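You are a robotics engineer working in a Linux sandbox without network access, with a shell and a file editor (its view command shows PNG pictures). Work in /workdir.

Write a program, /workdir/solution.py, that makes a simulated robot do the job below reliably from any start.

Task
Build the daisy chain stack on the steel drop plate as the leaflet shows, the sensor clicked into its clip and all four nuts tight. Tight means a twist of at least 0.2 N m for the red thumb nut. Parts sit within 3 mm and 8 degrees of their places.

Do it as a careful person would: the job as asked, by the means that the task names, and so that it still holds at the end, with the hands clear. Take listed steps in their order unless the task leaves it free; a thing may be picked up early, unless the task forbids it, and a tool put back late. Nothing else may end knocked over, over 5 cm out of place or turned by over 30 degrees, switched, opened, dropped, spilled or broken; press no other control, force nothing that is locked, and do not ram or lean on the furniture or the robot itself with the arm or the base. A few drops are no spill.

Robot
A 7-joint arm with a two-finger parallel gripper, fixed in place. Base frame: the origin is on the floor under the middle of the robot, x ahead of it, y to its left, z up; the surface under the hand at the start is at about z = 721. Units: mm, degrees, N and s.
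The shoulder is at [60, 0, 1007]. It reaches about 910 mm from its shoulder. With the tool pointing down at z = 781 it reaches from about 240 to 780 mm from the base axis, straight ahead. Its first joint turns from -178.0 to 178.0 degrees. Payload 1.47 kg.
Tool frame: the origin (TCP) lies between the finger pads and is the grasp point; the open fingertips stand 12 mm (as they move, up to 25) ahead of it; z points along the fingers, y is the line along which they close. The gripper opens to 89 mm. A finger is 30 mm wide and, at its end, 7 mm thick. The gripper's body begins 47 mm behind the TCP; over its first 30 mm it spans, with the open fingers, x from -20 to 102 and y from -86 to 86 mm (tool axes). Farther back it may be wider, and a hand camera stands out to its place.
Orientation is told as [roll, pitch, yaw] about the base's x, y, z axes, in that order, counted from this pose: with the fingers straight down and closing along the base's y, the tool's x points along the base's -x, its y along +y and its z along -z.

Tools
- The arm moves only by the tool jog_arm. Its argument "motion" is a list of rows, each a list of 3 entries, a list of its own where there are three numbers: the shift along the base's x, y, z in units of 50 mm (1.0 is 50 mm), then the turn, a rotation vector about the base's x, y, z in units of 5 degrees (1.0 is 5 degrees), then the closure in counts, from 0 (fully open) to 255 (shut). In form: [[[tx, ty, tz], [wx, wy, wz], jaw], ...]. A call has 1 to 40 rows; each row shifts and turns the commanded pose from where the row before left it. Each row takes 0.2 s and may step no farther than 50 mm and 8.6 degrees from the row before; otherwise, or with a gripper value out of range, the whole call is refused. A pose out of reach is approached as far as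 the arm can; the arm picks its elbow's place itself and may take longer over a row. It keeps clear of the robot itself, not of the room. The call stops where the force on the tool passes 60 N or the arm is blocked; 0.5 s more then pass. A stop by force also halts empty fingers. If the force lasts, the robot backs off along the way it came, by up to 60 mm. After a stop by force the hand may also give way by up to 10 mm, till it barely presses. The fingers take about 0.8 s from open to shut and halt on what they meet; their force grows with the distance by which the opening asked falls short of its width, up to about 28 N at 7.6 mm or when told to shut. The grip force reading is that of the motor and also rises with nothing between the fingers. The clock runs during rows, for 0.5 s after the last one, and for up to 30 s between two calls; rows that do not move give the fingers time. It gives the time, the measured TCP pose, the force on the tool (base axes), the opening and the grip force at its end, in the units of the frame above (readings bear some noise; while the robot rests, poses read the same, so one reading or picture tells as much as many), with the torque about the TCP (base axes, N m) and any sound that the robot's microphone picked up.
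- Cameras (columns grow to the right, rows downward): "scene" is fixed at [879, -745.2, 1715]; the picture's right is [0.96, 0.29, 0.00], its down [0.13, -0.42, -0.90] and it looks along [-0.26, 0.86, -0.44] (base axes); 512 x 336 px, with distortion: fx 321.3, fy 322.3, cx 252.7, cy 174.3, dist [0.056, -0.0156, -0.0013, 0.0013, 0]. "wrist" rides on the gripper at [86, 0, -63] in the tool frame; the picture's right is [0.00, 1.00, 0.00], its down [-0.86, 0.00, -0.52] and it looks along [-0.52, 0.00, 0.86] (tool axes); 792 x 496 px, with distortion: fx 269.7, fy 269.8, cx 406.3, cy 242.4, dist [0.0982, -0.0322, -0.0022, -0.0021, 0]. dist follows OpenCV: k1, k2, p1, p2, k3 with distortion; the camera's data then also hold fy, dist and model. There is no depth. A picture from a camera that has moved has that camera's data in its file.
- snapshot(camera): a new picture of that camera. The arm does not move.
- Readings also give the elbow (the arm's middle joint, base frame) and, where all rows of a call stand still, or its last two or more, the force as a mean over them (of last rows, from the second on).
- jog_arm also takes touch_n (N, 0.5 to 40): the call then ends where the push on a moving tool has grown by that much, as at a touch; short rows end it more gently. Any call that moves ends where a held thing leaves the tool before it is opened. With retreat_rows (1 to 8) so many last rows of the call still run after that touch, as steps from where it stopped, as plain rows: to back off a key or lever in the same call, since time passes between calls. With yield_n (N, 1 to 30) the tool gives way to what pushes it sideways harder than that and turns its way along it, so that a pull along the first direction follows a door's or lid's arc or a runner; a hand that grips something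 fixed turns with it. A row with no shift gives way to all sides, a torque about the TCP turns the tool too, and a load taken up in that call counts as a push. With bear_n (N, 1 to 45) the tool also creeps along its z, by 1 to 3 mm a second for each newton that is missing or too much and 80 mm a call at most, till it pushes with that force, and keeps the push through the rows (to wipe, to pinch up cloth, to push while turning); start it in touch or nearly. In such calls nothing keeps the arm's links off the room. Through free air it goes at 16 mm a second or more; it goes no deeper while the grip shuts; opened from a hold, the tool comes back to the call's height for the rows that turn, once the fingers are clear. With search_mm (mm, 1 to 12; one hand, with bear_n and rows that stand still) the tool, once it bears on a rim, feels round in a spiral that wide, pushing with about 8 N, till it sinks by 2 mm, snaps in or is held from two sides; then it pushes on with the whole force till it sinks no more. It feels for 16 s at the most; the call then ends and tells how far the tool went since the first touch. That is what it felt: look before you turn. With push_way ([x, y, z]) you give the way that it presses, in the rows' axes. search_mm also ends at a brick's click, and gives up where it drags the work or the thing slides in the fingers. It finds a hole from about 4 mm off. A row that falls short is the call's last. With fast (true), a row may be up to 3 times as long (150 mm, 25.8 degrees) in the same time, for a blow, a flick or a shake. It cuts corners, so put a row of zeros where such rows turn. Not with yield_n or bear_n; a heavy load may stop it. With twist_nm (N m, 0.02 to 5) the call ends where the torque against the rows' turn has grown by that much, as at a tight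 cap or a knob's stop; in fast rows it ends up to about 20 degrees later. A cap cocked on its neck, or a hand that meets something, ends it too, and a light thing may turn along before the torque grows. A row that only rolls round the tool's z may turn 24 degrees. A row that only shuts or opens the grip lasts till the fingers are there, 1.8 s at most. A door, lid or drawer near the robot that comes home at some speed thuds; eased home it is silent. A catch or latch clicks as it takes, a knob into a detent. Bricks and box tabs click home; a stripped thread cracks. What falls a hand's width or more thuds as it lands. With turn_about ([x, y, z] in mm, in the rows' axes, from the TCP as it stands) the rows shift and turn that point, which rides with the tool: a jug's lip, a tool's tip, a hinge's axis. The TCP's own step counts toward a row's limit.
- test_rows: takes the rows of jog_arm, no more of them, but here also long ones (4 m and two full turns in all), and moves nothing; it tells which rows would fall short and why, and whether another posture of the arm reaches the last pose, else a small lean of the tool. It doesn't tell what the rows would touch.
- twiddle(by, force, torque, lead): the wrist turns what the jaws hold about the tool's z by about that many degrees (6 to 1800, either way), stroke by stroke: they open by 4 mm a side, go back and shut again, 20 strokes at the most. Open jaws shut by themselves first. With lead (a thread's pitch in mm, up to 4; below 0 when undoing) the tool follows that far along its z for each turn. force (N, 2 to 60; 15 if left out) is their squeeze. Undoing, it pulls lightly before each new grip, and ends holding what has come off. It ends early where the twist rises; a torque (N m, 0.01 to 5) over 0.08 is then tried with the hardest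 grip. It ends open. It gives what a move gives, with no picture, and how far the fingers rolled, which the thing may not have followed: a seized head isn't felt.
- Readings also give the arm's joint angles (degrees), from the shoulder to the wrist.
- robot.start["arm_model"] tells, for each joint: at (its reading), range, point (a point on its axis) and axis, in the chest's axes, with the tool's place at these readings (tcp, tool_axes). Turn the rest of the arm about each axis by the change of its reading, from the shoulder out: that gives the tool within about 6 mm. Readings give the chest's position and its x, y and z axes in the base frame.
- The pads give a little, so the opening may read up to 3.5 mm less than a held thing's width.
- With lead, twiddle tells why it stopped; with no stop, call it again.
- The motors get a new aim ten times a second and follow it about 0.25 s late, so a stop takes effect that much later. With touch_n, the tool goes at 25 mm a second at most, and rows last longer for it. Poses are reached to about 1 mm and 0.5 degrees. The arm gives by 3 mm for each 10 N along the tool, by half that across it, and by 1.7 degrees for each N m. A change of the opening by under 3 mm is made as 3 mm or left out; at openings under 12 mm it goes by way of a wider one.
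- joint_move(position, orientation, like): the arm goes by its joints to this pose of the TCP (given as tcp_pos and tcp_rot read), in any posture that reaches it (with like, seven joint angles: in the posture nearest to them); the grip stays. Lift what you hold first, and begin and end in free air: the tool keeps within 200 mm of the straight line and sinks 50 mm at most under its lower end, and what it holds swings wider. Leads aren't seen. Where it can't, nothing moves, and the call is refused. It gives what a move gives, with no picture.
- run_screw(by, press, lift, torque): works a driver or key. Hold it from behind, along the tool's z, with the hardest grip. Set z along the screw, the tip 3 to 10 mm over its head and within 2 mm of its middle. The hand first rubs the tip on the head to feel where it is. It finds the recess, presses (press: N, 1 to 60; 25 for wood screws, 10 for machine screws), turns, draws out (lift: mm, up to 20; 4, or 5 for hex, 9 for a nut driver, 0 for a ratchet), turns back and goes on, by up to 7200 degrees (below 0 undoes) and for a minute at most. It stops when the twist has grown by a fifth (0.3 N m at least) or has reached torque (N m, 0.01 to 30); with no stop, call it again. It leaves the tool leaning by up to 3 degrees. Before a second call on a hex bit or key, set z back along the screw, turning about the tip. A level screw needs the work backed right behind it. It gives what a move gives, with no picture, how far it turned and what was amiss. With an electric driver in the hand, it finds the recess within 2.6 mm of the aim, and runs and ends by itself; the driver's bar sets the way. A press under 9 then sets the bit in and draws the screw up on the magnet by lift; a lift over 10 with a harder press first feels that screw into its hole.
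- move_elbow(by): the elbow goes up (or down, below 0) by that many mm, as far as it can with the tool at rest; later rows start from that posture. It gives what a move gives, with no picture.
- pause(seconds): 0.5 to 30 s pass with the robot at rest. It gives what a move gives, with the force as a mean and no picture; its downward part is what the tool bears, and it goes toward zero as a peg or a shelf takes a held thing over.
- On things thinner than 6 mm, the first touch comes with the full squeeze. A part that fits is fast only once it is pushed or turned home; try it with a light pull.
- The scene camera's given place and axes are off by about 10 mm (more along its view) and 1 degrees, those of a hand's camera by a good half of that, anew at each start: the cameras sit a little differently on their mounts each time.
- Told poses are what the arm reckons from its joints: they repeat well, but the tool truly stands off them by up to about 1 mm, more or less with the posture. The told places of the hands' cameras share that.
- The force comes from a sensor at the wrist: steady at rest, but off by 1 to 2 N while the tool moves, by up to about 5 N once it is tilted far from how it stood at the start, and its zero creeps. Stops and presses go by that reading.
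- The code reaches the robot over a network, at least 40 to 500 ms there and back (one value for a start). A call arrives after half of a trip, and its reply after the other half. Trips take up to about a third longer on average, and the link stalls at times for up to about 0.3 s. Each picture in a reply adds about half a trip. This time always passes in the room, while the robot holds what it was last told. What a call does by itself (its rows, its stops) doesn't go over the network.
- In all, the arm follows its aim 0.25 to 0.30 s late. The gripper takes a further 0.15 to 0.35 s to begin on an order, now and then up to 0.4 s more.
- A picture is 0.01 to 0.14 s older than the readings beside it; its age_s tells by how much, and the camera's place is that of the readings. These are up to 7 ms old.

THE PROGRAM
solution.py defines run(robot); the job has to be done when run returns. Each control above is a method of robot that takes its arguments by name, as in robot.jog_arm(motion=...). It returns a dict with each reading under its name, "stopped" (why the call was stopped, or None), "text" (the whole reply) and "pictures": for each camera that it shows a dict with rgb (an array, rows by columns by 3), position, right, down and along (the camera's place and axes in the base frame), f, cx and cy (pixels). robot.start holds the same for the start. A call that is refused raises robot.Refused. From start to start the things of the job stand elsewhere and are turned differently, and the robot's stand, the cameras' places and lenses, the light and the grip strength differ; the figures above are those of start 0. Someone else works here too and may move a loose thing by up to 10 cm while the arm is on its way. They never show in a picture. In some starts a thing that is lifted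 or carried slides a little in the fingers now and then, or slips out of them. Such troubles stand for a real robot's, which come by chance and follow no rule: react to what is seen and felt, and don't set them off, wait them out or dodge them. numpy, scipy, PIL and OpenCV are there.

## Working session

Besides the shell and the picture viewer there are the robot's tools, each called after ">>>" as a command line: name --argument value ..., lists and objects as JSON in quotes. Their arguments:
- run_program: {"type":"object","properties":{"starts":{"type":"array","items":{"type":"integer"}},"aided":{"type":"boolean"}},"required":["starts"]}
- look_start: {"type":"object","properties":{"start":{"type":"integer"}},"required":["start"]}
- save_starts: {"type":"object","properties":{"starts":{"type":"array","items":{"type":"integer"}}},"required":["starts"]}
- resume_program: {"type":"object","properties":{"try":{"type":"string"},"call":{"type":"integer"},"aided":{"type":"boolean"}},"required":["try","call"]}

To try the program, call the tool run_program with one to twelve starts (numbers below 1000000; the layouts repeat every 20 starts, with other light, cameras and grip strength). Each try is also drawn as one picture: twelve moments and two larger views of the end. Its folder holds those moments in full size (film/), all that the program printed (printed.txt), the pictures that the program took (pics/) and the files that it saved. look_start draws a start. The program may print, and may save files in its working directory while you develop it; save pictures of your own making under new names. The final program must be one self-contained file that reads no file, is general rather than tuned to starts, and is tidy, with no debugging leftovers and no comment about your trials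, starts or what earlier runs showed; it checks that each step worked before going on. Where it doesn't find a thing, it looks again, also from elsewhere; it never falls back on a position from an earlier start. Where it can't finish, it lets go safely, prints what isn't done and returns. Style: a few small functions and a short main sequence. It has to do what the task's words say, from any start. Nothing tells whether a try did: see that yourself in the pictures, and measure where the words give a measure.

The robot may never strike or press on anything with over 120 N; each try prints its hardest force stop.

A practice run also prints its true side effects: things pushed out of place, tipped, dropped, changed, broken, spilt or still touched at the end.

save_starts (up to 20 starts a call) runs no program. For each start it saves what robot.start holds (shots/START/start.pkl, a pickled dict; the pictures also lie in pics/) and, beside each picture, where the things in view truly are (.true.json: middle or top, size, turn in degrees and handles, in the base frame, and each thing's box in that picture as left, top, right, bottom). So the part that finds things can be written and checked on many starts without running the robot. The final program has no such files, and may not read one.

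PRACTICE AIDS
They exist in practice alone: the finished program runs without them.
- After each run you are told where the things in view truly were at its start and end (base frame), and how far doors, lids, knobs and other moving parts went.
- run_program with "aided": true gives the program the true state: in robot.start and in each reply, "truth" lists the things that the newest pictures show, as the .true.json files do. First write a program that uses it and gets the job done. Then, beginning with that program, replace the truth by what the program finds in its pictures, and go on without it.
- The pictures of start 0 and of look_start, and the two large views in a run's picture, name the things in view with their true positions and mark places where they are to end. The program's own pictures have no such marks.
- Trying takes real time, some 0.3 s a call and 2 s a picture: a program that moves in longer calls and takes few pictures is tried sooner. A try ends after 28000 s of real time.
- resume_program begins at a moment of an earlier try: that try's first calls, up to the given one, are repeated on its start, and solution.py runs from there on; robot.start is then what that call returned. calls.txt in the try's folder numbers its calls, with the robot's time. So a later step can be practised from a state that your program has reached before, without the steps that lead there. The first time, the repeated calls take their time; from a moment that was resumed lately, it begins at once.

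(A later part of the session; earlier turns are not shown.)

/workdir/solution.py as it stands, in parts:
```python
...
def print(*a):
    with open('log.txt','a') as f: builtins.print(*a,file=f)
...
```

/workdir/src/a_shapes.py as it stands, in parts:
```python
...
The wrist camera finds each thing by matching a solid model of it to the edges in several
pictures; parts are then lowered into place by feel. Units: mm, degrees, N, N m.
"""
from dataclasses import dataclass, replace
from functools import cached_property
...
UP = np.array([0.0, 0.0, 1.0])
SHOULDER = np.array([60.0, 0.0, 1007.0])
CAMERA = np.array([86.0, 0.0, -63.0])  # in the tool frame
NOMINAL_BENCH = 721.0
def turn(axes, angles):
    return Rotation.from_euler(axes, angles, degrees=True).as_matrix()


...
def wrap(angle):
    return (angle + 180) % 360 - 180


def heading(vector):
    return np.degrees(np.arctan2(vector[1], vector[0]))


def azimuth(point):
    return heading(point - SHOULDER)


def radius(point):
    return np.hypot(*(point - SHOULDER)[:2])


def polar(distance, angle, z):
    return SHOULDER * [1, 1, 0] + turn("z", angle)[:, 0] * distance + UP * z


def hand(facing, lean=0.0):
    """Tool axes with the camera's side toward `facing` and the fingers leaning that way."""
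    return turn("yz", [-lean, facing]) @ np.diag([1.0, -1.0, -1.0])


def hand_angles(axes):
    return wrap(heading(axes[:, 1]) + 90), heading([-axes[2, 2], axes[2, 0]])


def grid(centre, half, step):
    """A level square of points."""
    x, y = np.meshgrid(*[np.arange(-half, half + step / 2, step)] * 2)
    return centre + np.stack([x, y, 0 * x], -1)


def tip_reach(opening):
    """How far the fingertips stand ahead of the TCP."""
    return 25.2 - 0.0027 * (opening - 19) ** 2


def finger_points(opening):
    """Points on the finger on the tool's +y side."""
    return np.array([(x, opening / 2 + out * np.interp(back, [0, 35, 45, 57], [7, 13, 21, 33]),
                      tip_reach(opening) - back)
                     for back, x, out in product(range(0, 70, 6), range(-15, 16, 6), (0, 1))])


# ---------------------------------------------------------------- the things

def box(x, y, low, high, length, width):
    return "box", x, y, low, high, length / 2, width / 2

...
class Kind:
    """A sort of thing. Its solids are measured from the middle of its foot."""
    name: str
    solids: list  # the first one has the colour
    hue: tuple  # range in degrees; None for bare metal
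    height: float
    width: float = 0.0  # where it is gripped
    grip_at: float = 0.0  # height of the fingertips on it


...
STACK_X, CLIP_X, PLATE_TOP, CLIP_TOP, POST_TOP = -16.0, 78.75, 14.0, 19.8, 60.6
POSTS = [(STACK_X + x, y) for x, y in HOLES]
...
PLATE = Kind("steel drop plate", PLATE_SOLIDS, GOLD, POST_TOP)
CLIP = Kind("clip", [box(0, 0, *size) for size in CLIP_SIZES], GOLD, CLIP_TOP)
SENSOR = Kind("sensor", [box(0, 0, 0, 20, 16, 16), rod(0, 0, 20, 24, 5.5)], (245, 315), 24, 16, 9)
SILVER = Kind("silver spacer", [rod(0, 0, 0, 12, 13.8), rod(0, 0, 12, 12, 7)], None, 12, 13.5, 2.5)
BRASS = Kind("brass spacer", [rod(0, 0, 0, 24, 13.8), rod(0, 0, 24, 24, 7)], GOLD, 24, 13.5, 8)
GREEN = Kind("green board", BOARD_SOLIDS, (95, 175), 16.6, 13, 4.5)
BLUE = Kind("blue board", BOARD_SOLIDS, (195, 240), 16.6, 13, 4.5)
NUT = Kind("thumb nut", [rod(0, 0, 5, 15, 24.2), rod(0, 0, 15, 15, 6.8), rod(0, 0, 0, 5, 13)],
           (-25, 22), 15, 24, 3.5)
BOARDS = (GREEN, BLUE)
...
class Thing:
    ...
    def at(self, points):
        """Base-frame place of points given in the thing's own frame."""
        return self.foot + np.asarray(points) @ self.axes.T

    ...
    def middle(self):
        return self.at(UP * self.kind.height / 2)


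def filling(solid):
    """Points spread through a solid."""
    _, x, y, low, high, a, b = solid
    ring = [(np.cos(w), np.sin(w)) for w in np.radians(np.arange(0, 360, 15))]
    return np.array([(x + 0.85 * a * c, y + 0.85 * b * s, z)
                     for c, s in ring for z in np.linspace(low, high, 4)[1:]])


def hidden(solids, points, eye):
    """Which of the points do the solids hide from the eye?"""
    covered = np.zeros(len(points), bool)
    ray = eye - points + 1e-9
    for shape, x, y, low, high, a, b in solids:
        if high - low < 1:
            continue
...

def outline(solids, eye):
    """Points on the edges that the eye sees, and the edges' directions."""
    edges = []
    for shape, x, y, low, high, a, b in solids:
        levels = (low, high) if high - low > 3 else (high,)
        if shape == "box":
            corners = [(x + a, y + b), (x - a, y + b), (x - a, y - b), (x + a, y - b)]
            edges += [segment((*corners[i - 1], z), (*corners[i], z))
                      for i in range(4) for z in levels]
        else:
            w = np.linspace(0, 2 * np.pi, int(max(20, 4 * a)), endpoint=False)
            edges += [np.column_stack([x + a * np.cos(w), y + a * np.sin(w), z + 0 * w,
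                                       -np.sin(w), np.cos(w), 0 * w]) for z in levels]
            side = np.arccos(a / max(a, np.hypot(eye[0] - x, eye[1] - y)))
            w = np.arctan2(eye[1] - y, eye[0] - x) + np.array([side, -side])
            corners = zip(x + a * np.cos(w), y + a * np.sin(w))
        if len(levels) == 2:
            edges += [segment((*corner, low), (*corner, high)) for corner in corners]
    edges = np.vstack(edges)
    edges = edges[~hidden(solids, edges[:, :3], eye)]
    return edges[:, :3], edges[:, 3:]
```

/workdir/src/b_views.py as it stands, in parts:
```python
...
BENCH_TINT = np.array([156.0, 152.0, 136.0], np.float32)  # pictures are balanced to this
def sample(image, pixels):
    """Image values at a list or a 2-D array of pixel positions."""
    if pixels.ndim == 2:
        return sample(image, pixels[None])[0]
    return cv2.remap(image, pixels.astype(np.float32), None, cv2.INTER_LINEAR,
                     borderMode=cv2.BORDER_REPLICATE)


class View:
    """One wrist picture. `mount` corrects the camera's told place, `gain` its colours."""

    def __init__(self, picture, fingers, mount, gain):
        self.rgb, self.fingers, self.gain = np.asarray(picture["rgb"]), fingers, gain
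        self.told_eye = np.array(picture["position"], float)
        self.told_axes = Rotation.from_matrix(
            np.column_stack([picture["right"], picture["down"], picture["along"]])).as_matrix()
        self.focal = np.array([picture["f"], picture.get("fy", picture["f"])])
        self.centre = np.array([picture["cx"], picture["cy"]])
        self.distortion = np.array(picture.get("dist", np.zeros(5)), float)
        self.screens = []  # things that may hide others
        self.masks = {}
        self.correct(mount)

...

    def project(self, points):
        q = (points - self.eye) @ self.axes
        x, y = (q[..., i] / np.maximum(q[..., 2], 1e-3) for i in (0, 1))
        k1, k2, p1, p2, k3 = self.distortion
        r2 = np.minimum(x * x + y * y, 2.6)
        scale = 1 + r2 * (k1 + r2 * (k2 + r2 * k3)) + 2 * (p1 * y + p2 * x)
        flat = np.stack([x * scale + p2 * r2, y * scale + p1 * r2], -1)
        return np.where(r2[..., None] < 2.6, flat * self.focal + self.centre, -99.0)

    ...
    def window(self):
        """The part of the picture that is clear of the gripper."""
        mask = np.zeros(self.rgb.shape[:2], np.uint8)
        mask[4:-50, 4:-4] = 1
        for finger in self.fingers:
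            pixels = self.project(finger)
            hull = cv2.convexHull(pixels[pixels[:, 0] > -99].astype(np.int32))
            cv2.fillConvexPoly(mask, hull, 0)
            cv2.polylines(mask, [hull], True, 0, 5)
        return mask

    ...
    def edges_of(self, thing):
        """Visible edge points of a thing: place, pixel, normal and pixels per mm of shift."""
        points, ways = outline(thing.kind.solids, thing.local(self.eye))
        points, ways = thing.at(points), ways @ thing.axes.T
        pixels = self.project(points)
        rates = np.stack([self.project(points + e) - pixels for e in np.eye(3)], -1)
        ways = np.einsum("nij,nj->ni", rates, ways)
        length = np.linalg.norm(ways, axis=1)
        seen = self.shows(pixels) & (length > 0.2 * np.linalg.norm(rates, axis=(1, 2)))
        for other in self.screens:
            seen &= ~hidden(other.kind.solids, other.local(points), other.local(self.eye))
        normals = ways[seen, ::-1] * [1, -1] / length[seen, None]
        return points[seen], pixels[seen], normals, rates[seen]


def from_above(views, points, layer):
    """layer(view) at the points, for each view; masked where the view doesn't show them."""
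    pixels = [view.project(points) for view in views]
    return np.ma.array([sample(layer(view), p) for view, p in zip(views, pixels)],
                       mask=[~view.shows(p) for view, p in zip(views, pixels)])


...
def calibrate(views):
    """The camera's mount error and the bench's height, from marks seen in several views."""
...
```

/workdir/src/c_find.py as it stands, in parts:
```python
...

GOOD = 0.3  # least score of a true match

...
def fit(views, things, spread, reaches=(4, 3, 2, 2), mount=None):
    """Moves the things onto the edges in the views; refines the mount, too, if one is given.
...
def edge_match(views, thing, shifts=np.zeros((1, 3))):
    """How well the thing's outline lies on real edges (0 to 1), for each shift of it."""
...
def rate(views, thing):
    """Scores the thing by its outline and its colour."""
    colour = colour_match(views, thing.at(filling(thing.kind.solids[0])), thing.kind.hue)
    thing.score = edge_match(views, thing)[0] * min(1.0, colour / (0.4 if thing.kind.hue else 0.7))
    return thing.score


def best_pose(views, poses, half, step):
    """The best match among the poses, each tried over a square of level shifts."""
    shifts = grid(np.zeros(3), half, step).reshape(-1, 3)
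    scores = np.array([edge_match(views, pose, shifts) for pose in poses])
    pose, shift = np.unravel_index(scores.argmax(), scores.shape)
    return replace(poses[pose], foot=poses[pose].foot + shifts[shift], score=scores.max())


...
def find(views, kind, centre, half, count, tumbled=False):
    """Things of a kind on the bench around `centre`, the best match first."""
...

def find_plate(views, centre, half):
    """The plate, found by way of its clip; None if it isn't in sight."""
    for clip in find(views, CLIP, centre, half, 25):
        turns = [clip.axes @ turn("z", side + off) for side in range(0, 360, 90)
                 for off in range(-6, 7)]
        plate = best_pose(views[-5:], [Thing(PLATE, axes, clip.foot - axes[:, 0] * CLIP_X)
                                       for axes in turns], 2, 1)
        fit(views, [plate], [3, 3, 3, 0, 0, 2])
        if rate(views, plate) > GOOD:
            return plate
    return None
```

```bash
cd /workdir && python - <<'E'
s=open('src/a_shapes.py').read()
s=s.replace('''    width: float = 0.0  # where it is gripped
    grip_at: float = 0.0  # height of the fingertips on it
''','''    grip_at: float = 0.0  # height of the point by which it is held
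    covers: tuple = ()  # solids of other things that sit on it
''').replace("24, 16, 9)","24, 14)").replace("12, 13.5, 2.5)","12, 6)").replace("24, 13.5, 8)","24, 12)").replace("16.6, 13, 4.5)","16.6, 10)").replace("15, 24, 3.5)","15, 9)")
s=s.replace("def outline(solids, eye):","def outline(kind, eye):").replace('''    edges = []
    for shape, x, y, low, high, a, b in solids:''','''    edges = []
    for shape, x, y, low, high, a, b in kind.solids:''').replace("~hidden(solids, edges[:, :3], eye)","~hidden([*kind.solids, *kind.covers], edges[:, :3], eye)")
s=s.replace('''        return self.at(UP * self.kind.height / 2)
''','''        return self.at(UP * self.kind.height / 2)

    def seen_from(self, origin, axes):
        return replace(self, axes=axes.T @ self.axes, foot=(self.foot - origin) @ axes)

    def carried_by(self, origin, axes):
        return replace(self, axes=axes @ self.axes, foot=origin + axes @ self.foot)

    def distance(self, points):
        """How far each of the points is from the thing."""
        local, gaps = self.local(points), []
        for shape, x, y, _, high, a, b in [*self.kind.solids, *self.kind.covers]:
            off = abs(local[:, :2] - [x, y])
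            side = np.hypot(*off.T) - a if shape == "rod" else np.hypot(*(off - [a, b]).clip(0).T)
            gaps.append(np.hypot(side.clip(0), (abs(local[:, 2] - high / 2) - high / 2).clip(0)))
        return np.min(gaps, 0)
''')
s=s.replace('''

# ---------------------------------------------------------------- the things
''','''

def hand_points(*openings):
    """Points on the fingers, the gripper's body with the camera, and the wrist."""
    fingers = [finger_points(opening) * [1, side, 1] for opening in openings for side in (1, -1)]
    body = [*product((-25, 25), (-65, -30, 0, 30, 65), [-45]),
            *product((50, 80, 108), (-60, -20, 20, 60), (-45, -80))]
    wrist = [(50 * np.cos(w), 50 * np.sin(w), z)
             for w in np.radians(range(0, 360, 45)) for z in range(-90, -300, -40)]
    return np.vstack([*fingers, body, wrist])


# ---------------------------------------------------------------- the things
''')
open('src/a_shapes.py','w').write(s)
s=open('src/b_views.py').read()
s=s.replace("        self.screens = []  # things that may hide others\n","").replace('''        for other in self.screens:
            seen &= ~hidden(other.kind.solids, other.local(points), other.local(self.eye))
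''','').replace("outline(thing.kind.solids,","outline(thing.kind,")
s=s.replace("picture, fingers, mount, gain","picture, screens, mount, gain").replace("self.rgb, self.fingers, self.gain = np.asarray(picture[\"rgb\"]), fingers, gain","self.rgb, self.gain = np.asarray(picture[\"rgb\"]), gain\n        self.screens = screens  # point clouds of what rides in front of the camera")
s=s.replace('''        for finger in self.fingers:
            pixels = self.project(finger)''','''        for screen in self.screens:
            pixels = self.project(screen)''')
open('src/b_views.py','w').write(s)
s=open('src/c_find.py').read()
s=s.replace("def find_plate(views, centre, half):","def find_plate(views, kind, centre, half):").replace("[Thing(PLATE, axes,","[Thing(kind, axes,")
s=s.replace('''def best_pose(views, poses, half, step):
    """The best match among the poses, each tried over a square of level shifts."""
    shifts = grid(np.zeros(3), half, step).reshape(-1, 3)''','''def best_pose(views, poses, half, step, plane=np.eye(3)):
    """The best match among the poses, each shifted about along the plane's first two axes."""
    shifts = grid(np.zeros(3), half, step).reshape(-1, 3) @ plane.T''')
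open('src/c_find.py','w').write(s)
E
cat > src/d_arm.py <<'E'
# ---------------------------------------------------------------- the arm

class Mishap(Exception):
    """An attempt went wrong; the step may be tried again."""


class Arm:
    """The robot, with the pose that it was last told (its aim) and the part that it holds."""

    def __init__(self, robot):
        self.robot, self.jaw, self.sounds = robot, 0, ""
        self.load = None  # the held part, in the tool frame
        self.note(robot.start)
        self.forget_aim()

    def note(self, reply):
        self.reply = reply
        self.position = np.array(reply["tcp_pos"], float)
        self.axes = turn("xyz", reply["tcp_rot"]) @ np.diag([-1.0, 1.0, -1.0])
        self.force, self.opening = np.array(reply["force"], float), reply["grip_width"]
        self.joints = reply["joint angles"]
        self.sounds += str(reply.get("heard", ""))

    def forget_aim(self):
        self.aim, self.aim_axes, self.readings = self.position, self.axes, 0

    @property
    def held(self):
        return self.load.carried_by(self.position, self.axes)

    def jog(self, rows, **options):
        """Runs the rows; tells whether they ended early."""
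        for first in range(0, len(rows), 40):
            self.note(self.robot.jog_arm(motion=rows[first:first + 40], **options))
            if self.load and self.opening < 6:
                self.forget_aim()
                raise Mishap(f"the {self.load.kind.name} is not in the fingers")
            if self.reply["stopped"]:
                return True
        return False

    def rows(self, start, start_axes, point, axes, step):
        """Rows of a straight move, turning the way that keeps the wrist within its range."""
        first, last = np.array(hand_angles(start_axes)), np.array(hand_angles(axes))
        for angles, middle in ((first, azimuth(start) - self.joints[6]), (last, azimuth(point))):
            angles[0] = middle + wrap(angles[0] - middle)
        count = int(max(np.linalg.norm(point - start) / step, np.linalg.norm(last - first) / 7.5)) + 1
        path = [start_axes, *(hand(*a) for a in np.linspace(first, last, count + 1)[1:])]
        turns = [Rotation.from_matrix(b @ a.T).as_rotvec(degrees=True) for a, b in zip(path, path[1:])]
        return [[((point - start) / count / 50).tolist(), (w / 5).tolist(), self.jaw] for w in turns]

    def move(self, point, axes=None, step=40, **guard):
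        """Goes straight to a pose, `step` mm a row; tells whether the guard felt a touch."""
        start, axes = self.aim, hand(*hand_angles(self.aim_axes if axes is None else axes))
        stopped = self.jog(self.rows(start, self.aim_axes, point, axes, step), **guard)
        self.aim, self.aim_axes = point, axes
        if "row's line" in self.reply["text"]:
            way = (point - start) / np.linalg.norm(point - start)
            self.aim = start + way * ((self.position - start) @ way)
        elif stopped or "out of reach" in self.reply["text"]:
            self.forget_aim()
            raise Mishap("the arm didn't get where it was sent")
        elif not guard:
            self.check_aim()
        return stopped

    def check_aim(self):
        """In free air the readings scatter round the aim, so their running mean recovers it."""
        error = self.position - self.aim
        self.readings = 1 if abs(error).max() > 1.3 else min(self.readings + 1, 10)
        self.aim = self.aim + error / self.readings
        if abs(self.axes - self.aim_axes).max() > np.radians(0.8) or self.readings == 1:
            self.aim_axes = self.axes

    def feel(self, distance, force, step=1):
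        """Goes up, or down below 0, till it meets that force; tells whether it did."""
        return self.move(self.aim + UP * distance, step=step, touch_n=force)

    def open(self, width):
        self.load, self.jaw = None, int(np.clip(255 * (1 - width / 88.7), 0, 255))
        self.jog([[[0, 0, 0], [0, 0, 0], self.jaw]])

    def shut(self):
        self.open(0)

    def roll(self, angle, step, **options):
        """Turns the hand clockwise as seen from above; tells whether it ended early."""
        count = int(abs(angle) / step) + 1
        stopped = self.jog([[[0, 0, 0], [0, 0, -angle / count / 5], self.jaw]] * count, **options)
        self.aim_axes = hand(hand_angles(self.axes)[0])
        return stopped

    def search(self, width):
        """Feels round for the hole or the post under the held part."""
        self.jog([[[0, 0, 0], [0, 0, 0], self.jaw]] * 3, bear_n=6, search_mm=width, push_way=[0, 0, -1])
        self.forget_aim()

    def can_reach(self, point, axes, height):
        """Can the arm get there by way of that height?"""
        above = np.array([*point[:2], height])
        rows = self.rows(self.aim, self.aim_axes, above, axes, 100)[:39]
        rows.append([((point - above) / 50).tolist(), [0, 0, 0], self.jaw])
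        return "fall short" not in self.robot.test_rows(motion=rows)["text"]

    def raise_elbow(self):
        if abs(self.joints[2]) > 25:
            self.note(self.robot.move_elbow(by=200))

    def go_home(self):
        """Goes to a plain posture high over the bench."""
        angle = float(np.clip(azimuth(self.position), -30, 100))
        self.note(self.robot.joint_move(position=polar(450, angle, 1000).tolist(),
                                        orientation=[0, 0, wrap(angle - 180)],
                                        like=[angle, -5, 0, 115, 0, 70, 0]))
        self.forget_aim()


def within_reach(point, axes):
    """Is the pose one that the arm takes easily, with its wrist well off the bench?"""
    wrist = point - 247 * axes[:, 2]
    x, y, z = (wrist - SHOULDER) @ axes
    facing, lean = hand_angles(axes)
    side = abs(wrap(facing - azimuth(point)))
    return (np.hypot(z, np.hypot(x, y) - 76) < 630 and radius(wrist) > 190
            and (side < 166 if lean < 42 else 70 < side < 135))


E
cat > src/e_bench.py <<'E'
# ---------------------------------------------------------------- the bench and what is on it

WORK_HALF = 560  # half the side of the square that is searched
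STOCK = {SENSOR: 1, SILVER: 4, GREEN: 1, BRASS: 4, BLUE: 1, NUT: 4}
LEVEL = [2, 2, 0, 0, 0, 2]  # spread of a fit that keeps a thing at its height


class Bench:
    """What is known of the work place, and the ways of looking at it."""

    def __init__(self, arm):
        self.arm, self.z = arm, NOMINAL_BENCH
        self.mount, self.gain = np.zeros(6), np.ones(3)
        self.plate, self.parts = None, []
        self.cells = self.heights = None

    @property
    def centre(self):
        return polar(480, 45, self.z)

    def under(self, point):
        return np.array([*point[:2], self.z])

    def snap(self):
        arm = self.arm
        screens = [finger_points(arm.opening) * [1, side, 1] for side in (1, -1)]
        if arm.load:
            _, _, _, _, high, a, b = arm.load.kind.solids[0]
            screens.append(arm.load.at([*product((-a, a), (-b, b), (0, high))]))
        return View(arm.robot.snapshot(camera="wrist")["pictures"]["wrist"],
                    [arm.position + screen @ arm.axes.T for screen in screens], self.mount, self.gain)

    def view_from(self, eye, axes):
        self.arm.move(eye - axes @ CAMERA, axes)
        return self.snap()

    def sweep(self):
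        """Views of the whole work area."""
        self.arm.open(89)
        self.arm.go_home()
        stops = [(400, angle, 1030, 15) for angle in (90, 65, 40, 15, -10)]
        stops += [(640, angle, 1060, 30) for angle in (0, 22, 44, 66, 88)]
        return [self.view_from(polar(distance, angle, z), hand(angle, lean))
                for distance, angle, z, lean in stops]

    def orbit(self, spot):
        """Views of one spot from all sides."""
        turns = [hand(azimuth(spot) + side, lean)
                 for side, lean in ((135, 0), (70, 30), (0, -10), (-70, 30), (-135, 0))]
        return [self.view_from(spot + axes @ [86, 0, -240], axes) for axes in turns]

    def get_to_know(self):
        """Calibrates the camera and finds the plate, the parts and the free room."""
        views = self.sweep() + self.orbit(self.centre)
        self.mount, self.z = calibrate(views)
        cells = grid(polar(540, 45, self.z), 200, 5)
        self.gain *= BENCH_TINT / [np.ma.median(from_above(views, cells, lambda v: v.rgb[..., c]))
                                   for c in range(3)]
        self.plate = find_plate(views, PLATE, self.centre, WORK_HALF)
        if not self.plate:
            raise Mishap("the steel drop plate wasn't found")
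        self.take_stock(views, BOARDS)
        large = [self.plate, *self.parts]
        fit(views, large, [3, 3, 3, 0, 0, 2], (3, 2, 2, 2, 2), self.mount)
        self.z = np.mean([thing.foot[2] for thing in large if abs(thing.foot[2] - self.plate.foot[2]) < 2])
        self.take_stock(views, (SENSOR, SILVER, BRASS, NUT))
        self.carve(views)

    def touch_plate(self):
        """Sets all heights right by touching the plate with the fingertips."""
        arm = self.arm
        arm.open(19)
        self.travel(self.plate.at([STACK_X, 0, PLATE_TOP + tip_reach(19) + 7]), hand(azimuth(self.plate.foot)))
        if not arm.feel(-14, 3):
            raise Mishap("the plate wasn't felt where it was seen")
        error = arm.position[2] - tip_reach(19) - PLATE_TOP - self.z
        self.z = self.plate.foot[2] = self.z + error
        self.rise()
        self.mount[:3] += error * UP @ self.snap().axes

    def take_stock(self, views, kinds):
        for kind in kinds:
            count = 80 if kind is SILVER else 3 * STOCK[kind] + 1
            found = find(views, kind, self.centre, WORK_HALF, count)
            if sum(thing.score > SURE for thing in found) < STOCK[kind] and kind not in BOARDS:
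                found = find(views, kind, self.centre, WORK_HALF, count, tumbled=True)
            self.parts = [part for part in self.parts if part.kind is not kind]
            self.remember(self.loose(found)[:STOCK[kind] + 2])

    def loose(self, things):
        """Those of the things that aren't on the plate's posts."""
        posts = self.plate.at([(x, y, 0) for x, y in POSTS])
        return [thing for thing in things if np.hypot(*(posts - thing.middle).T[:2]).min() > 6]

    def remember(self, things):
        for thing in things:
            self.parts = [part for part in self.parts if part.kind is not thing.kind
                          or np.linalg.norm(part.middle - thing.middle) > 11] + [thing]

    def carve(self, views):
        """Maps how high things may stand: a point is free if some view sees bare bench past it."""
        self.cells = grid(self.centre, WORK_HALF, 4)
        self.heights = np.full(self.cells.shape[:2], 200, np.float32)
        for height in (160, 125, 100, 80, 62, 46, 32, 20, 12, 6, 0):
            bare = from_above(views, self.cells + UP * height, lambda view: view.bare)
            self.heights[bare.sum(0).filled(0) > 0.9] = height

    def crowding(self, points):
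        """A cost for having the hand's points there: high near known things, mild near others."""
        tops = sample(self.heights, (points - self.cells[0, 0])[:, :2] / 4)
        cost = 30 * np.clip((self.z + tops - points[:, 2]) / 6, 0, 1).mean()
        for thing in [self.plate, *self.parts]:
            cost += 0.3 * max(0.0, 9 - thing.distance(points).min()) ** 2
        return cost + 0.03 * max(0.0, np.hypot(*(points - SHOULDER).T[:2]).max() - 720)

    def free_spots(self, room):
        """Spots of bare bench in easy reach, with about that much room round them."""
        gaps = 4 * ndimage.distance_transform_edt(self.heights == 0)[::6, ::6].ravel()
        spots = np.array([self.under(cell) for cell in self.cells[::6, ::6].reshape(-1, 3)])
        for thing in [self.plate, *self.parts]:
            gaps = np.minimum(gaps, thing.distance(spots))
        awkward = np.array([max(0, abs(radius(spot) - 470) - 120) for spot in spots])
        way = np.linalg.norm(spots - self.arm.position, axis=1)
        return spots[np.argsort((room - gaps).clip(0) + 0.3 * awkward + 0.01 * way)[:12]]

    @property
    def clear_height(self):
        load = self.arm.load
        return self.z + (150 if load and load.kind in BOARDS else 115)

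    def choose(self, poses, points):
        """The reachable one of the poses (cost, point, axes) that leaves the hand most room."""
        poses = [(cost + self.crowding(point + points @ axes.T), point, axes)
                 for cost, point, axes in poses if within_reach(point, axes)
                 and within_reach(np.array([*point[:2], self.clear_height]), axes)]
        for _, point, axes in sorted(poses, key=lambda pose: pose[0])[:30]:
            if self.arm.can_reach(point, axes, self.clear_height):
                return point, axes
        raise Mishap("it is out of reach")

    def rise(self):
        if self.arm.aim[2] < self.clear_height - 3:
            self.arm.move(np.array([*self.arm.aim[:2], self.clear_height]), step=25)

    def travel(self, point, axes):
        """Goes to a pose over the top of everything."""
        self.rise()
        self.arm.move(np.array([*point[:2], max(point[2], self.clear_height)]), axes)
        if point[2] < self.clear_height:
            self.arm.move(point, step=20)

    def look_at(self, spot, axes, sides):
        """Views from over a spot, with the hand that far to its sides."""
        views = []
        for side in sides:
            angle = azimuth(spot) + np.degrees(side / radius(spot))
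            self.travel(polar(radius(spot), angle, self.clear_height), axes)
            views.append(self.snap())
        return views

    def follow_plate(self, spot, axes, sides):
        """Brings the plate's pose up to date; it is loose and may have been moved."""
        views = self.look_at(spot, axes, sides)
        plate = best_pose(views, [replace(self.plate, axes=self.plate.axes @ turn("z", off))
                                  for off in range(-4, 5)], 6, 1)
        fit(views, [plate], LEVEL, (3, 2, 2))
        for sides in ((130, 0, -130), (-200, -70, 70, 200)):
            if plate and rate(views, plate) > GOOD:
                break
            views = self.look_at(self.plate.foot, hand(azimuth(self.plate.foot), 20), sides)
            plate = find_plate(views, self.plate.kind, self.plate.foot, 260)
        if not plate:
            raise Mishap("the plate is out of sight")
        self.plate = replace(plate, foot=self.under(plate.foot))
        return views


E
cat > src/f_job.py <<'E'
# ---------------------------------------------------------------- taking parts

LEAST_LEAN, MOST_LEAN = -38, 68  # beyond these the hand meets the bench
GAP = 16  # how much wider than a part the fingers open


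def upright_lean(load):
    """The lean of the hand at which the held part stands upright."""
    return heading([-load.axes[2, 2], load.axes[0, 2]])


def grip_width(part, axes):
    if part.kind in BOARDS:
        return 32 if abs(part.axes[:, 0] @ axes[:, 1]) > 0.7 else 13
    return 2 * part.kind.solids[0][5]


def grip_point(part, axes):
    """Where the TCP goes for the pads to hold the part with their corners off the bench."""
    _, _, _, low, high, half, _ = part.kind.solids[0]
    if part.axes[2, 2] > 0.97:
        along, height, depth, clear = part.kind.grip_at, part.kind.grip_at, 5.0, 3.0
    else:
        along, depth, clear = (low + high) / 2, 1.0, 1.7
        height = min(half, 10.0) if part.axes[2, 2] > -0.7 else 5.0
    sine, cosine = abs(axes[2, 0]), -axes[2, 2]
    lack = max(0.0, clear + 13.5 * sine + depth * cosine - height)
    slide = min(7.0, lack / sine) if sine > 0.1 else 0.0
    depth -= (lack - slide * sine) / cosine
    return part.at(UP * along) - axes @ [-np.sign(axes[2, 0]) * slide, 0, tip_reach(19) - depth]


def plan_grasp(bench, part, avoid=()):
    """The hand's axes for taking the part; `avoid` are axes that have failed."""
    if abs(part.axes[2, 2]) < 0.97:
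        facings, leans = heading(part.axes[:, 2]) + np.array([0, 180]), range(-35, 61, 5)
    elif part.kind.solids[0][0] == "rod":
        facings, leans = azimuth(part.foot) + np.arange(-165, 166, 15), range(-30, 41, 10)
    else:
        facings, leans = heading(part.axes[:, 0]) + np.arange(0, 360, 90), range(-30, 41, 5)
    poses = []
    for facing, lean in product(facings, leans):
        axes = hand(facing, lean)
        after = upright_lean(part.seen_from(part.foot, axes))
        cost = 0.1 * abs(lean) + 8 * (abs(after) > 3) + 20 * (not LEAST_LEAN < after < MOST_LEAN)
        cost += 0.004 * abs(wrap(facing - azimuth(part.foot))) + max(0, abs(after) - 150)
        cost += 6 * sum(abs(axes[:, 1] @ other[:, 1]) > 0.85 for other in avoid)
        cost += 5 * (grip_width(part, axes) > 30)
        poses.append((cost, grip_point(part, axes), axes))
    width = grip_width(part, poses[0][2])
    return bench.choose(poses, hand_points(width + 2, width + GAP))[1]


def locate(bench, kind):
    """Finds a loose part of the kind from close by; searches the whole bench if need be."""
    for _ in range(6):
        if not any(part.kind is kind for part in bench.parts):
            bench.rise()
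            bench.take_stock(bench.sweep(), [kind])
        guesses = [part for part in bench.parts if part.kind is kind]
        if not guesses:
            break
        guess = max(guesses, key=lambda part: (min(part.score, SURE), -bench.plate.distance(part.foot[None])[0]))
        bench.parts.remove(guess)
        axes, spot = plan_grasp(bench, guess), bench.under(guess.middle)
        views = bench.look_at(grip_point(guess, axes), axes, (45, -45))
        found = bench.loose(find(views, kind, spot, 40, 4, tumbled=True))
        if found:
            bench.remember(found)
            bench.parts.remove(found[0])
            return found[0]
        bench.remember(bench.loose(find(views, kind, spot, 150, 12, tumbled=True)))
    raise Mishap(f"no loose {kind.name} was found")


def see_load(arm, view, guess):
    """The held part's pose in the tool frame as the picture has it."""
    view = view.without_load()
    poses = [replace(guess, axes=turn("y", tilt) @ guess.axes,
                     foot=guess.middle + turn("y", tilt) @ (guess.foot - guess.middle))
             for tilt in range(-12, 13, 3)]
    seen = best_pose([view], [pose.carried_by(arm.position, arm.axes) for pose in poses], 7, 0.5,
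                     arm.axes[:, [0, 2, 1]])
    fit([view], [seen], [2, 2, 2, 3, 3, 1], (4, 3, 3))
    rate([view], seen)
    return seen.seen_from(arm.position, arm.axes)


def pick(bench, part, avoid):
    """Takes the part and lifts it."""
    arm = bench.arm
    axes = plan_grasp(bench, part, avoid)
    width = grip_width(part, axes)
    try:
        arm.open(width + GAP)
        bench.travel(grip_point(part, axes) + UP * 28, axes)
        views = [bench.snap()]
        fit(views, [part], LEVEL)
        if rate(views, part) < FAINT:
            raise Mishap(f"the {part.kind.name} has moved")
        point = grip_point(part, axes)
        avoid.append(axes)
        if arm.move(point, step=3, touch_n=4):
            if arm.position[2] > point[2] + 4.5:
                raise Mishap("something is in the fingers' way")
            arm.move(arm.aim + UP)
        arm.shut()
        if not width - 3 < arm.opening < width + 2:
            raise Mishap(f"the {part.kind.name} isn't gripped squarely")
    except Mishap:
        bench.remember([part])
        raise
    avoid.pop()
    arm.load = part.seen_from(arm.position, axes)
    arm.load.foot[1] -= arm.load.middle[1]
    arm.first_sight = see_load(arm, bench.snap(), arm.load)
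    bench.rise()


def check_load(bench):
    """Looks whether the held part has slid in the fingers, and follows it if so."""
    arm = bench.arm
    view = bench.snap()
    before, now = arm.first_sight, see_load(arm, view, arm.first_sight)
    shift, tilt = (now.middle - before.middle) * [1, 0, 1], wrap(upright_lean(before) - upright_lean(now))
    if now.score > FAINT and (np.linalg.norm(shift) > 1.5 or abs(tilt) > 5):
        middle = arm.load.middle + shift
        arm.load.axes = turn("y", tilt) @ arm.load.axes
        arm.load.foot += middle - arm.load.middle
        arm.first_sight = now
    return view


def set_down(bench):
    """Puts the held part on a free spot, upright if the hand can lean that far."""
    arm, load = bench.arm, bench.arm.load
    lean = upright_lean(load)
    if not LEAST_LEAN - 3 < lean < MOST_LEAN + 3:
        lean = np.clip(lean - 90 * np.sign(lean), LEAST_LEAN, MOST_LEAN)
    points = hand_points(arm.opening + GAP)
    rim = np.vstack([outline(load.kind, eye)[0] for eye in (UP * 1e3, UP * -1e3)])
    lowest = (np.vstack([load.at(rim), finger_points(arm.opening)]) @ hand(0, lean)[2]).min()
    poses = []
    for rank, spot in enumerate(bench.free_spots(85 if load.kind in BOARDS else 45)):
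        for side in range(-120, 121, 20):
            axes = hand(azimuth(spot) + side, lean)
            poses.append((0.1 * rank + 0.004 * abs(side),
                          bench.under(spot - axes @ load.middle) - UP * lowest, axes))
    point, axes = bench.choose(poses, points)
    bench.travel(point + UP * 16, axes)
    arm.feel(-20, 3, 1.5)
    part = replace(arm.held, score=1.0)
    arm.open(arm.opening + GAP)
    bench.rise()
    if abs(lean) > 20:
        arm.move(arm.aim, hand(azimuth(point)))
        arm.raise_elbow()
    bench.remember([part])


def fetch(bench, kind, avoid):
    """Ends with a part of the kind held upright; one taken at a slant is set down and retaken."""
    for _ in range(4):
        pick(bench, locate(bench, kind), avoid)
        if kind in BOARDS or abs(upright_lean(bench.arm.load)) < 3:
            return
        check_load(bench)
        set_down(bench)
    raise Mishap(f"the {kind.name} won't stand upright")


# ---------------------------------------------------------------- fitting parts

NUT_START = 59.2  # height of a nut's foot where the thread begins
THREAD = 2185  # degrees from there to its seat, at 1 mm a turn
WRIST_RANGE = 160
TIGHT = 0.3


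def placing_axes(bench, kind, seat):
    """The hand's axes for putting the held part on its seat."""
    load, ahead = bench.arm.load, azimuth(bench.plate.at(seat))
    lean = upright_lean(load) if kind is not NUT else 0
    if kind.solids[0][0] == "rod":
        return hand(ahead + (140 if kind is NUT else 0), lean)
    facing = heading(bench.plate.axes[:, 0]) - heading(hand(0, lean) @ load.axes[:, 0])
    if kind is SENSOR:
        return hand(ahead + (facing - ahead + 45) % 90 - 45, lean)
    point = bench.plate.at(seat) - hand(facing, lean) @ load.foot
    return hand(facing + (0 if within_reach(point + UP * 70, hand(facing, lean)) else 180), lean)


def foot_height(bench):
    return bench.arm.held.foot[2] - bench.z


def line_up(bench, kind, seat, entry):
    """Brings the held part over its seat, with its foot just above the height `entry`."""
    arm = bench.arm

    def pose(height):
        axes = placing_axes(bench, kind, seat)
        return bench.plate.at([*seat[:2], height]) - axes @ arm.load.foot, axes

    views = bench.follow_plate(*pose(entry), (130, -130) if kind in BOARDS else (0,))
    bench.travel(*pose(entry + 14))
    view = check_load(bench)
    if kind not in BOARDS:
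        fit([*views, view], [bench.plate], LEVEL, (3, 2, 2))
        if edge_match([view], bench.plate)[0] < FAINT:
            raise Mishap("the plate has moved")
    for height in (7, 3.5):
        arm.move(*pose(entry + height))


def lower_home(bench, seat, entry):
    """Lowers the held part past `entry` to its seat, feeling for the way in if it catches."""
    arm, inside = bench.arm, entry - 3.5
    arm.feel(entry - 5 - foot_height(bench), 3)
    if foot_height(bench) > inside:
        arm.search(4)
    for _ in range(3):
        if seat[2] + 1 < foot_height(bench) < inside:
            arm.feel(seat[2] - foot_height(bench), 6, 4)
    if foot_height(bench) > seat[2] + 2.5:
        raise Mishap(f"the {arm.load.kind.name} didn't go home")


def let_go(bench):
    bench.arm.open(bench.arm.opening + 12)
    bench.rise()


def fit_on_posts(bench, kind, seat):
    line_up(bench, kind, seat, POST_TOP)
    lower_home(bench, seat, POST_TOP)
    let_go(bench)


def click_in(bench, kind, seat):
    """Sets the sensor in its clip and presses harder and harder till it snaps."""
    arm = bench.arm
    line_up(bench, kind, seat, CLIP_TOP)
    arm.sounds, rest = "", arm.force[2]
    arm.feel(seat[2] - 1 - foot_height(bench), 3)
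    if foot_height(bench) > CLIP_TOP - 1.2:
        arm.search(3)
    for _ in range(16):
        if "snap" in arm.sounds or "click" in arm.sounds or arm.force[2] - rest > 48:
            break
        arm.feel(-1.5, 20)
    arm.feel(max(1.0, 0.3 * (arm.force[2] - rest)), 40, 4)
    holds = arm.feel(3, 2, 0.5)
    if not ("snap" in arm.sounds or holds):
        raise Mishap("the sensor didn't click in")
    let_go(bench)


def start_nut(bench):
    """Presses the nut on its post and turns it till a light pull shows that the thread has it."""
    arm = bench.arm
    if not arm.feel(NUT_START - 4 - foot_height(bench), 3):
        raise Mishap("the nut missed its post")
    if foot_height(bench) > NUT_START + 1.5:
        arm.search(3)
    angle = WRIST_RANGE - arm.joints[6]
    arm.roll(angle, 12, bear_n=4)
    arm.forget_aim()
    arm.feel(1, 10)
    if not arm.feel(3.5, 3, 0.5):
        raise Mishap("the nut didn't take the thread")
    return angle


def regrip_nut(arm, height):
    arm.open(38)
    arm.roll(-WRIST_RANGE - arm.joints[6], 23.5)
    arm.move(np.array([*arm.aim[:2], height]))
    arm.shut()
    if not 21 < arm.opening < 27:
        raise Mishap("the nut isn't between the fingers")


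def screw_on(bench, kind, seat):
    """Runs the nut down in long strokes and tightens it in a slow one."""
    arm = bench.arm
    line_up(bench, kind, seat, POST_TOP + 1)
    top = bench.z + NUT_START + arm.load.foot[2]
    turned, seated = start_nut(bench), False
    for _ in range(16):
        regrip_nut(arm, top - min(turned, THREAD) / 360)
        if seated and arm.roll(58, 1.5, twist_nm=TIGHT):
            return let_go(bench)
        before, free = arm.joints[6], THREAD - 150 - turned
        seated = free > 30 and arm.roll(min(free, WRIST_RANGE - before), 23.5, twist_nm=0.15)
        if not seated and arm.joints[6] < WRIST_RANGE - 30:
            seated = arm.roll(WRIST_RANGE - arm.joints[6], 8.1, twist_nm=0.12)
        turned += arm.joints[6] - before
    raise Mishap("the nut doesn't come tight")


# ---------------------------------------------------------------- the job

STEPS = [(SENSOR, (CLIP_X, 0, PLATE_TOP), click_in),
         *[(SILVER, (x, y, PLATE_TOP), fit_on_posts) for x, y in POSTS],
         (GREEN, (STACK_X, 0, 26.0), fit_on_posts),
         *[(BRASS, (x, y, 27.6), fit_on_posts) for x, y in POSTS],
         (BLUE, (STACK_X, 0, 51.6), fit_on_posts),
         *[(NUT, (x, y, 53.2), screw_on) for x, y in POSTS]]


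def is_seated(bench, kind, seat):
    """Do the pictures show a part of the kind on that seat?"""
    bench.arm.open(89)
    views = bench.follow_plate(bench.plate.at(seat), hand(hand_angles(bench.arm.axes)[0]), (35, -35))
    part = Thing(kind, bench.plate.axes, bench.plate.at(seat))
    fit(views, [part], [1.5, 1.5, 1.5, 2, 2, 2])
    return rate(views, part) > FAINT and np.linalg.norm(part.foot - bench.plate.at(seat)) < 3


def recover(bench):
    """Gets the hand empty and clear after a mishap."""
    arm = bench.arm
    if arm.load and arm.opening > 6:
        bench.rise()
        set_down(bench)
    else:
        if arm.load:
            bench.remember([Thing(arm.load.kind, np.eye(3), bench.under(arm.position), 1.0)])
        let_go(bench)


def do_step(bench, kind, seat, install):
    """Puts one part on the stack, trying again after mishaps."""
    avoid, trouble = [], None
    for _ in range(5):
        try:
            if trouble:
                recover(bench)
            bench.arm.raise_elbow()
            fetch(bench, kind, avoid)
            install(bench, kind, seat)
            is_seated(bench, kind, seat)
        except (Mishap, bench.arm.robot.Refused) as error:
            trouble = error
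            continue
        x, y, z = seat
        covers = [(shape, u + x, v + y, low + z, high + z, a + 1, b + 1)
                  for shape, u, v, low, high, a, b in kind.solids if high > low]
        bench.plate.kind = replace(PLATE, covers=(*bench.plate.kind.covers, *covers))
        return
    raise Mishap(trouble)


def run(robot):
    bench, done = Bench(Arm(robot)), 0
    try:
        bench.get_to_know()
        bench.touch_plate()
        for step in STEPS:
            do_step(bench, *step)
            done += 1
    except (Mishap, robot.Refused) as error:
        print(f"Stopped: {error}. Not fitted:", ", ".join(kind.name for kind, _, _ in STEPS[done:]))
        recover(bench)
E
python - <<'E'
s=open('/workdir/src/c_find.py').read()
s=s.replace("GOOD = 0.3  # least score of a true match","FAINT, GOOD, SURE = 0.18, 0.28, 0.4  # scores of a match")
open('/workdir/src/c_find.py','w').write(s)
s=open('/workdir/src/b_views.py').read()
s=s.replace('''    def project(self, points):''','''    def without_load(self):
        """The same view, with only the fingers masked."""
        view = copy(self)
        view.screens = self.screens[:2]
        vars(view).pop("window", None)
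        return view

    def project(self, points):''')
open('/workdir/src/b_views.py','w').write(s)
s=open('/workdir/src/a_shapes.py').read()
s=s.replace("from dataclasses","from copy import copy\nfrom dataclasses")
open('/workdir/src/a_shapes.py','w').write(s)
E
cat > dev/hook.py <<'E'


# ======== development logging
import sys, pickle, time, traceback
np.set_printoptions(precision=2, suppress=True, linewidth=200)
_G = dict(t=0, n=0, shots=[], bench=None, truth=[])
def _log(*a):
    with open('log.txt', 'a') as f: print('%d %.0f' % (_G['n'], _G['t']), *a, file=f)
def _who(k=2):
    f = sys._getframe(k); L = []
    while f and f.f_code.co_name not in ('run', 'do_step'):
        if f.f_code.co_name not in ('jog', 'w', '<listcomp>'): L.append(f.f_code.co_name)
        f = f.f_back
    return '.'.join(L[::-1])
def _th(t):
    return t and '%s %s yaw %.1f tilt %.1f/%.0f s=%.2f' % (t.kind.name[:6], t.foot, heading(t.axes[:, 0]), np.degrees(np.arccos(np.clip(t.axes[2, 2], -1, 1))), heading(t.axes[:, 2]), t.score)
def _pk(t): return t and (t.kind.name, t.axes.copy(), t.foot.copy(), t.kind.covers)
class _Rec:
    def __init__(s, r): s.r = r; s.start = r.start; s.Refused = r.Refused
    def __getattr__(s, name):
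        def w(**k):
            _G['n'] += 1
            try: r = getattr(s.r, name)(**k)
            except Exception as e: _log('REFUSED', name, _who(), e); raise
            b = _G['bench']; a = b.arm
            if name == 'snapshot':
                _G['truth'] = r.get('truth') or []
                _G['shots'].append(dict(n=_G['n'], name=_who(), pic={x: y for x, y in r['pictures']['wrist'].items() if x != 'rgb'}, truth=r.get('truth'), r={x: y for x, y in a.reply.items() if x not in ('pictures', 'truth')}, mount=b.mount.copy(), gain=b.gain.copy(), z=b.z, load=_pk(a.load), plate=_pk(b.plate)))
                if a.load:
                    h = a.held
                    for t in _G['truth']:
                        if 'centre' in t and np.linalg.norm(h.middle - t['centre']) < 15: _log('   TRUE held off', (t['centre'] - h.middle) @ a.axes, 'tilt', t.get('tilt'))
            elif name == 'test_rows':
                if 'fall' in r['text']: _log(_who(), r['text'][:150])
            else:
                _G['t'] = r['time']; ex = ''
                if a.load and b.plate:
                    h = a.load.carried_by(np.array(r['tcp_pos']), turn('xyz', r['tcp_rot']) @ np.diag([-1., 1, -1])); ex = 'foot %s' % b.plate.local(h.foot)
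                _log(_who(), {x: y for x, y in k.items() if x not in ('motion', 'like', 'position', 'orientation', 'push_way')} or '', r['tcp_pos'], r['tcp_rot'], 'F', r['force'], 'Tz', r['torque'][2], 'w', r['grip_width'], 'J3,7 %.0f %.0f' % (r['joint angles'][2], r['joint angles'][6]), ex, 'HEARD %s' % r['heard'] if 'heard' in r else '', 'STOP ' + r['stopped'].replace('the force on the tool changed by as much as was asked', 'touch').split('; the commanded')[0][:90] if r['stopped'] else '')
            return r
        return w
def _wrap(name, show, owner=None):
    f = getattr(owner, name) if owner else globals()[name]
    def w(*a, **k):
        r = f(*a, **k); t = show(r, *a)
        if t: _log('  >', _who() + '.' + name, t)
        return r
    setattr(owner, name, w) if owner else globals().__setitem__(name, w)
_wrap('find', lambda r, v, k, *a: k.name + ': ' + ' | '.join(map(_th, r[:6])))
_wrap('see_load', lambda r, arm, *a: '%s lean %.1f vs load %s' % (r.middle - arm.load.middle, upright_lean(r), _th(r)))
_wrap('rate', lambda r, v, t: None if _who(3).split('.')[-1] in ('find', 'see_load') else _th(t) + (' loc %s' % _G['bench'].plate.local(t.foot) if _G['bench'].plate else ''))
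_wrap('line_up', lambda r, b, *a: _th(b.plate))
_wrap('touch_plate', lambda r, b: 'z %.2f mount %s' % (b.z, b.mount), Bench)
_wrap('get_to_know', lambda r, b: 'z %.2f mount %s gain %s' % (b.z, b.mount, b.gain), Bench)
_wrap('do_step', lambda r, b, k, *a: 'DONE ' + k.name)
_bi = Bench.__init__
def _binit(s, arm): _bi(s, arm); _G['bench'] = s
Bench.__init__ = _binit
def _minit(s, *a): Exception.__init__(s, *a); _log('MISHAP', _who(), *a)
Mishap.__init__ = _minit
_run = run
def run(robot):
    t0 = time.time()
    try: _run(_Rec(robot))
    except Exception: _log('CRASH', traceback.format_exc())
    finally:
        b = _G['bench']; pickle.dump(_G['shots'], open('shots.pkl', 'wb'))
        if b.heights is not None: cv2.imwrite('heights.png', np.uint8(np.sqrt(b.heights / 200) * 255)[::-1])
        _log('END real', round(time.time() - t0))
E
cat > dev/mk.sh <<'E'
cd /workdir; cat src/*.py > solution.py; [ "$1" = final ] || cat dev/hook.py >> solution.py; python -c "import solution"
E
sh dev/mk.sh; wc -l src/*
```

```text
  229 src/a_shapes.py
  172 src/b_views.py
  169 src/c_find.py
  127 src/d_arm.py
  177 src/e_bench.py
  365 src/f_job.py
 1239 total
```

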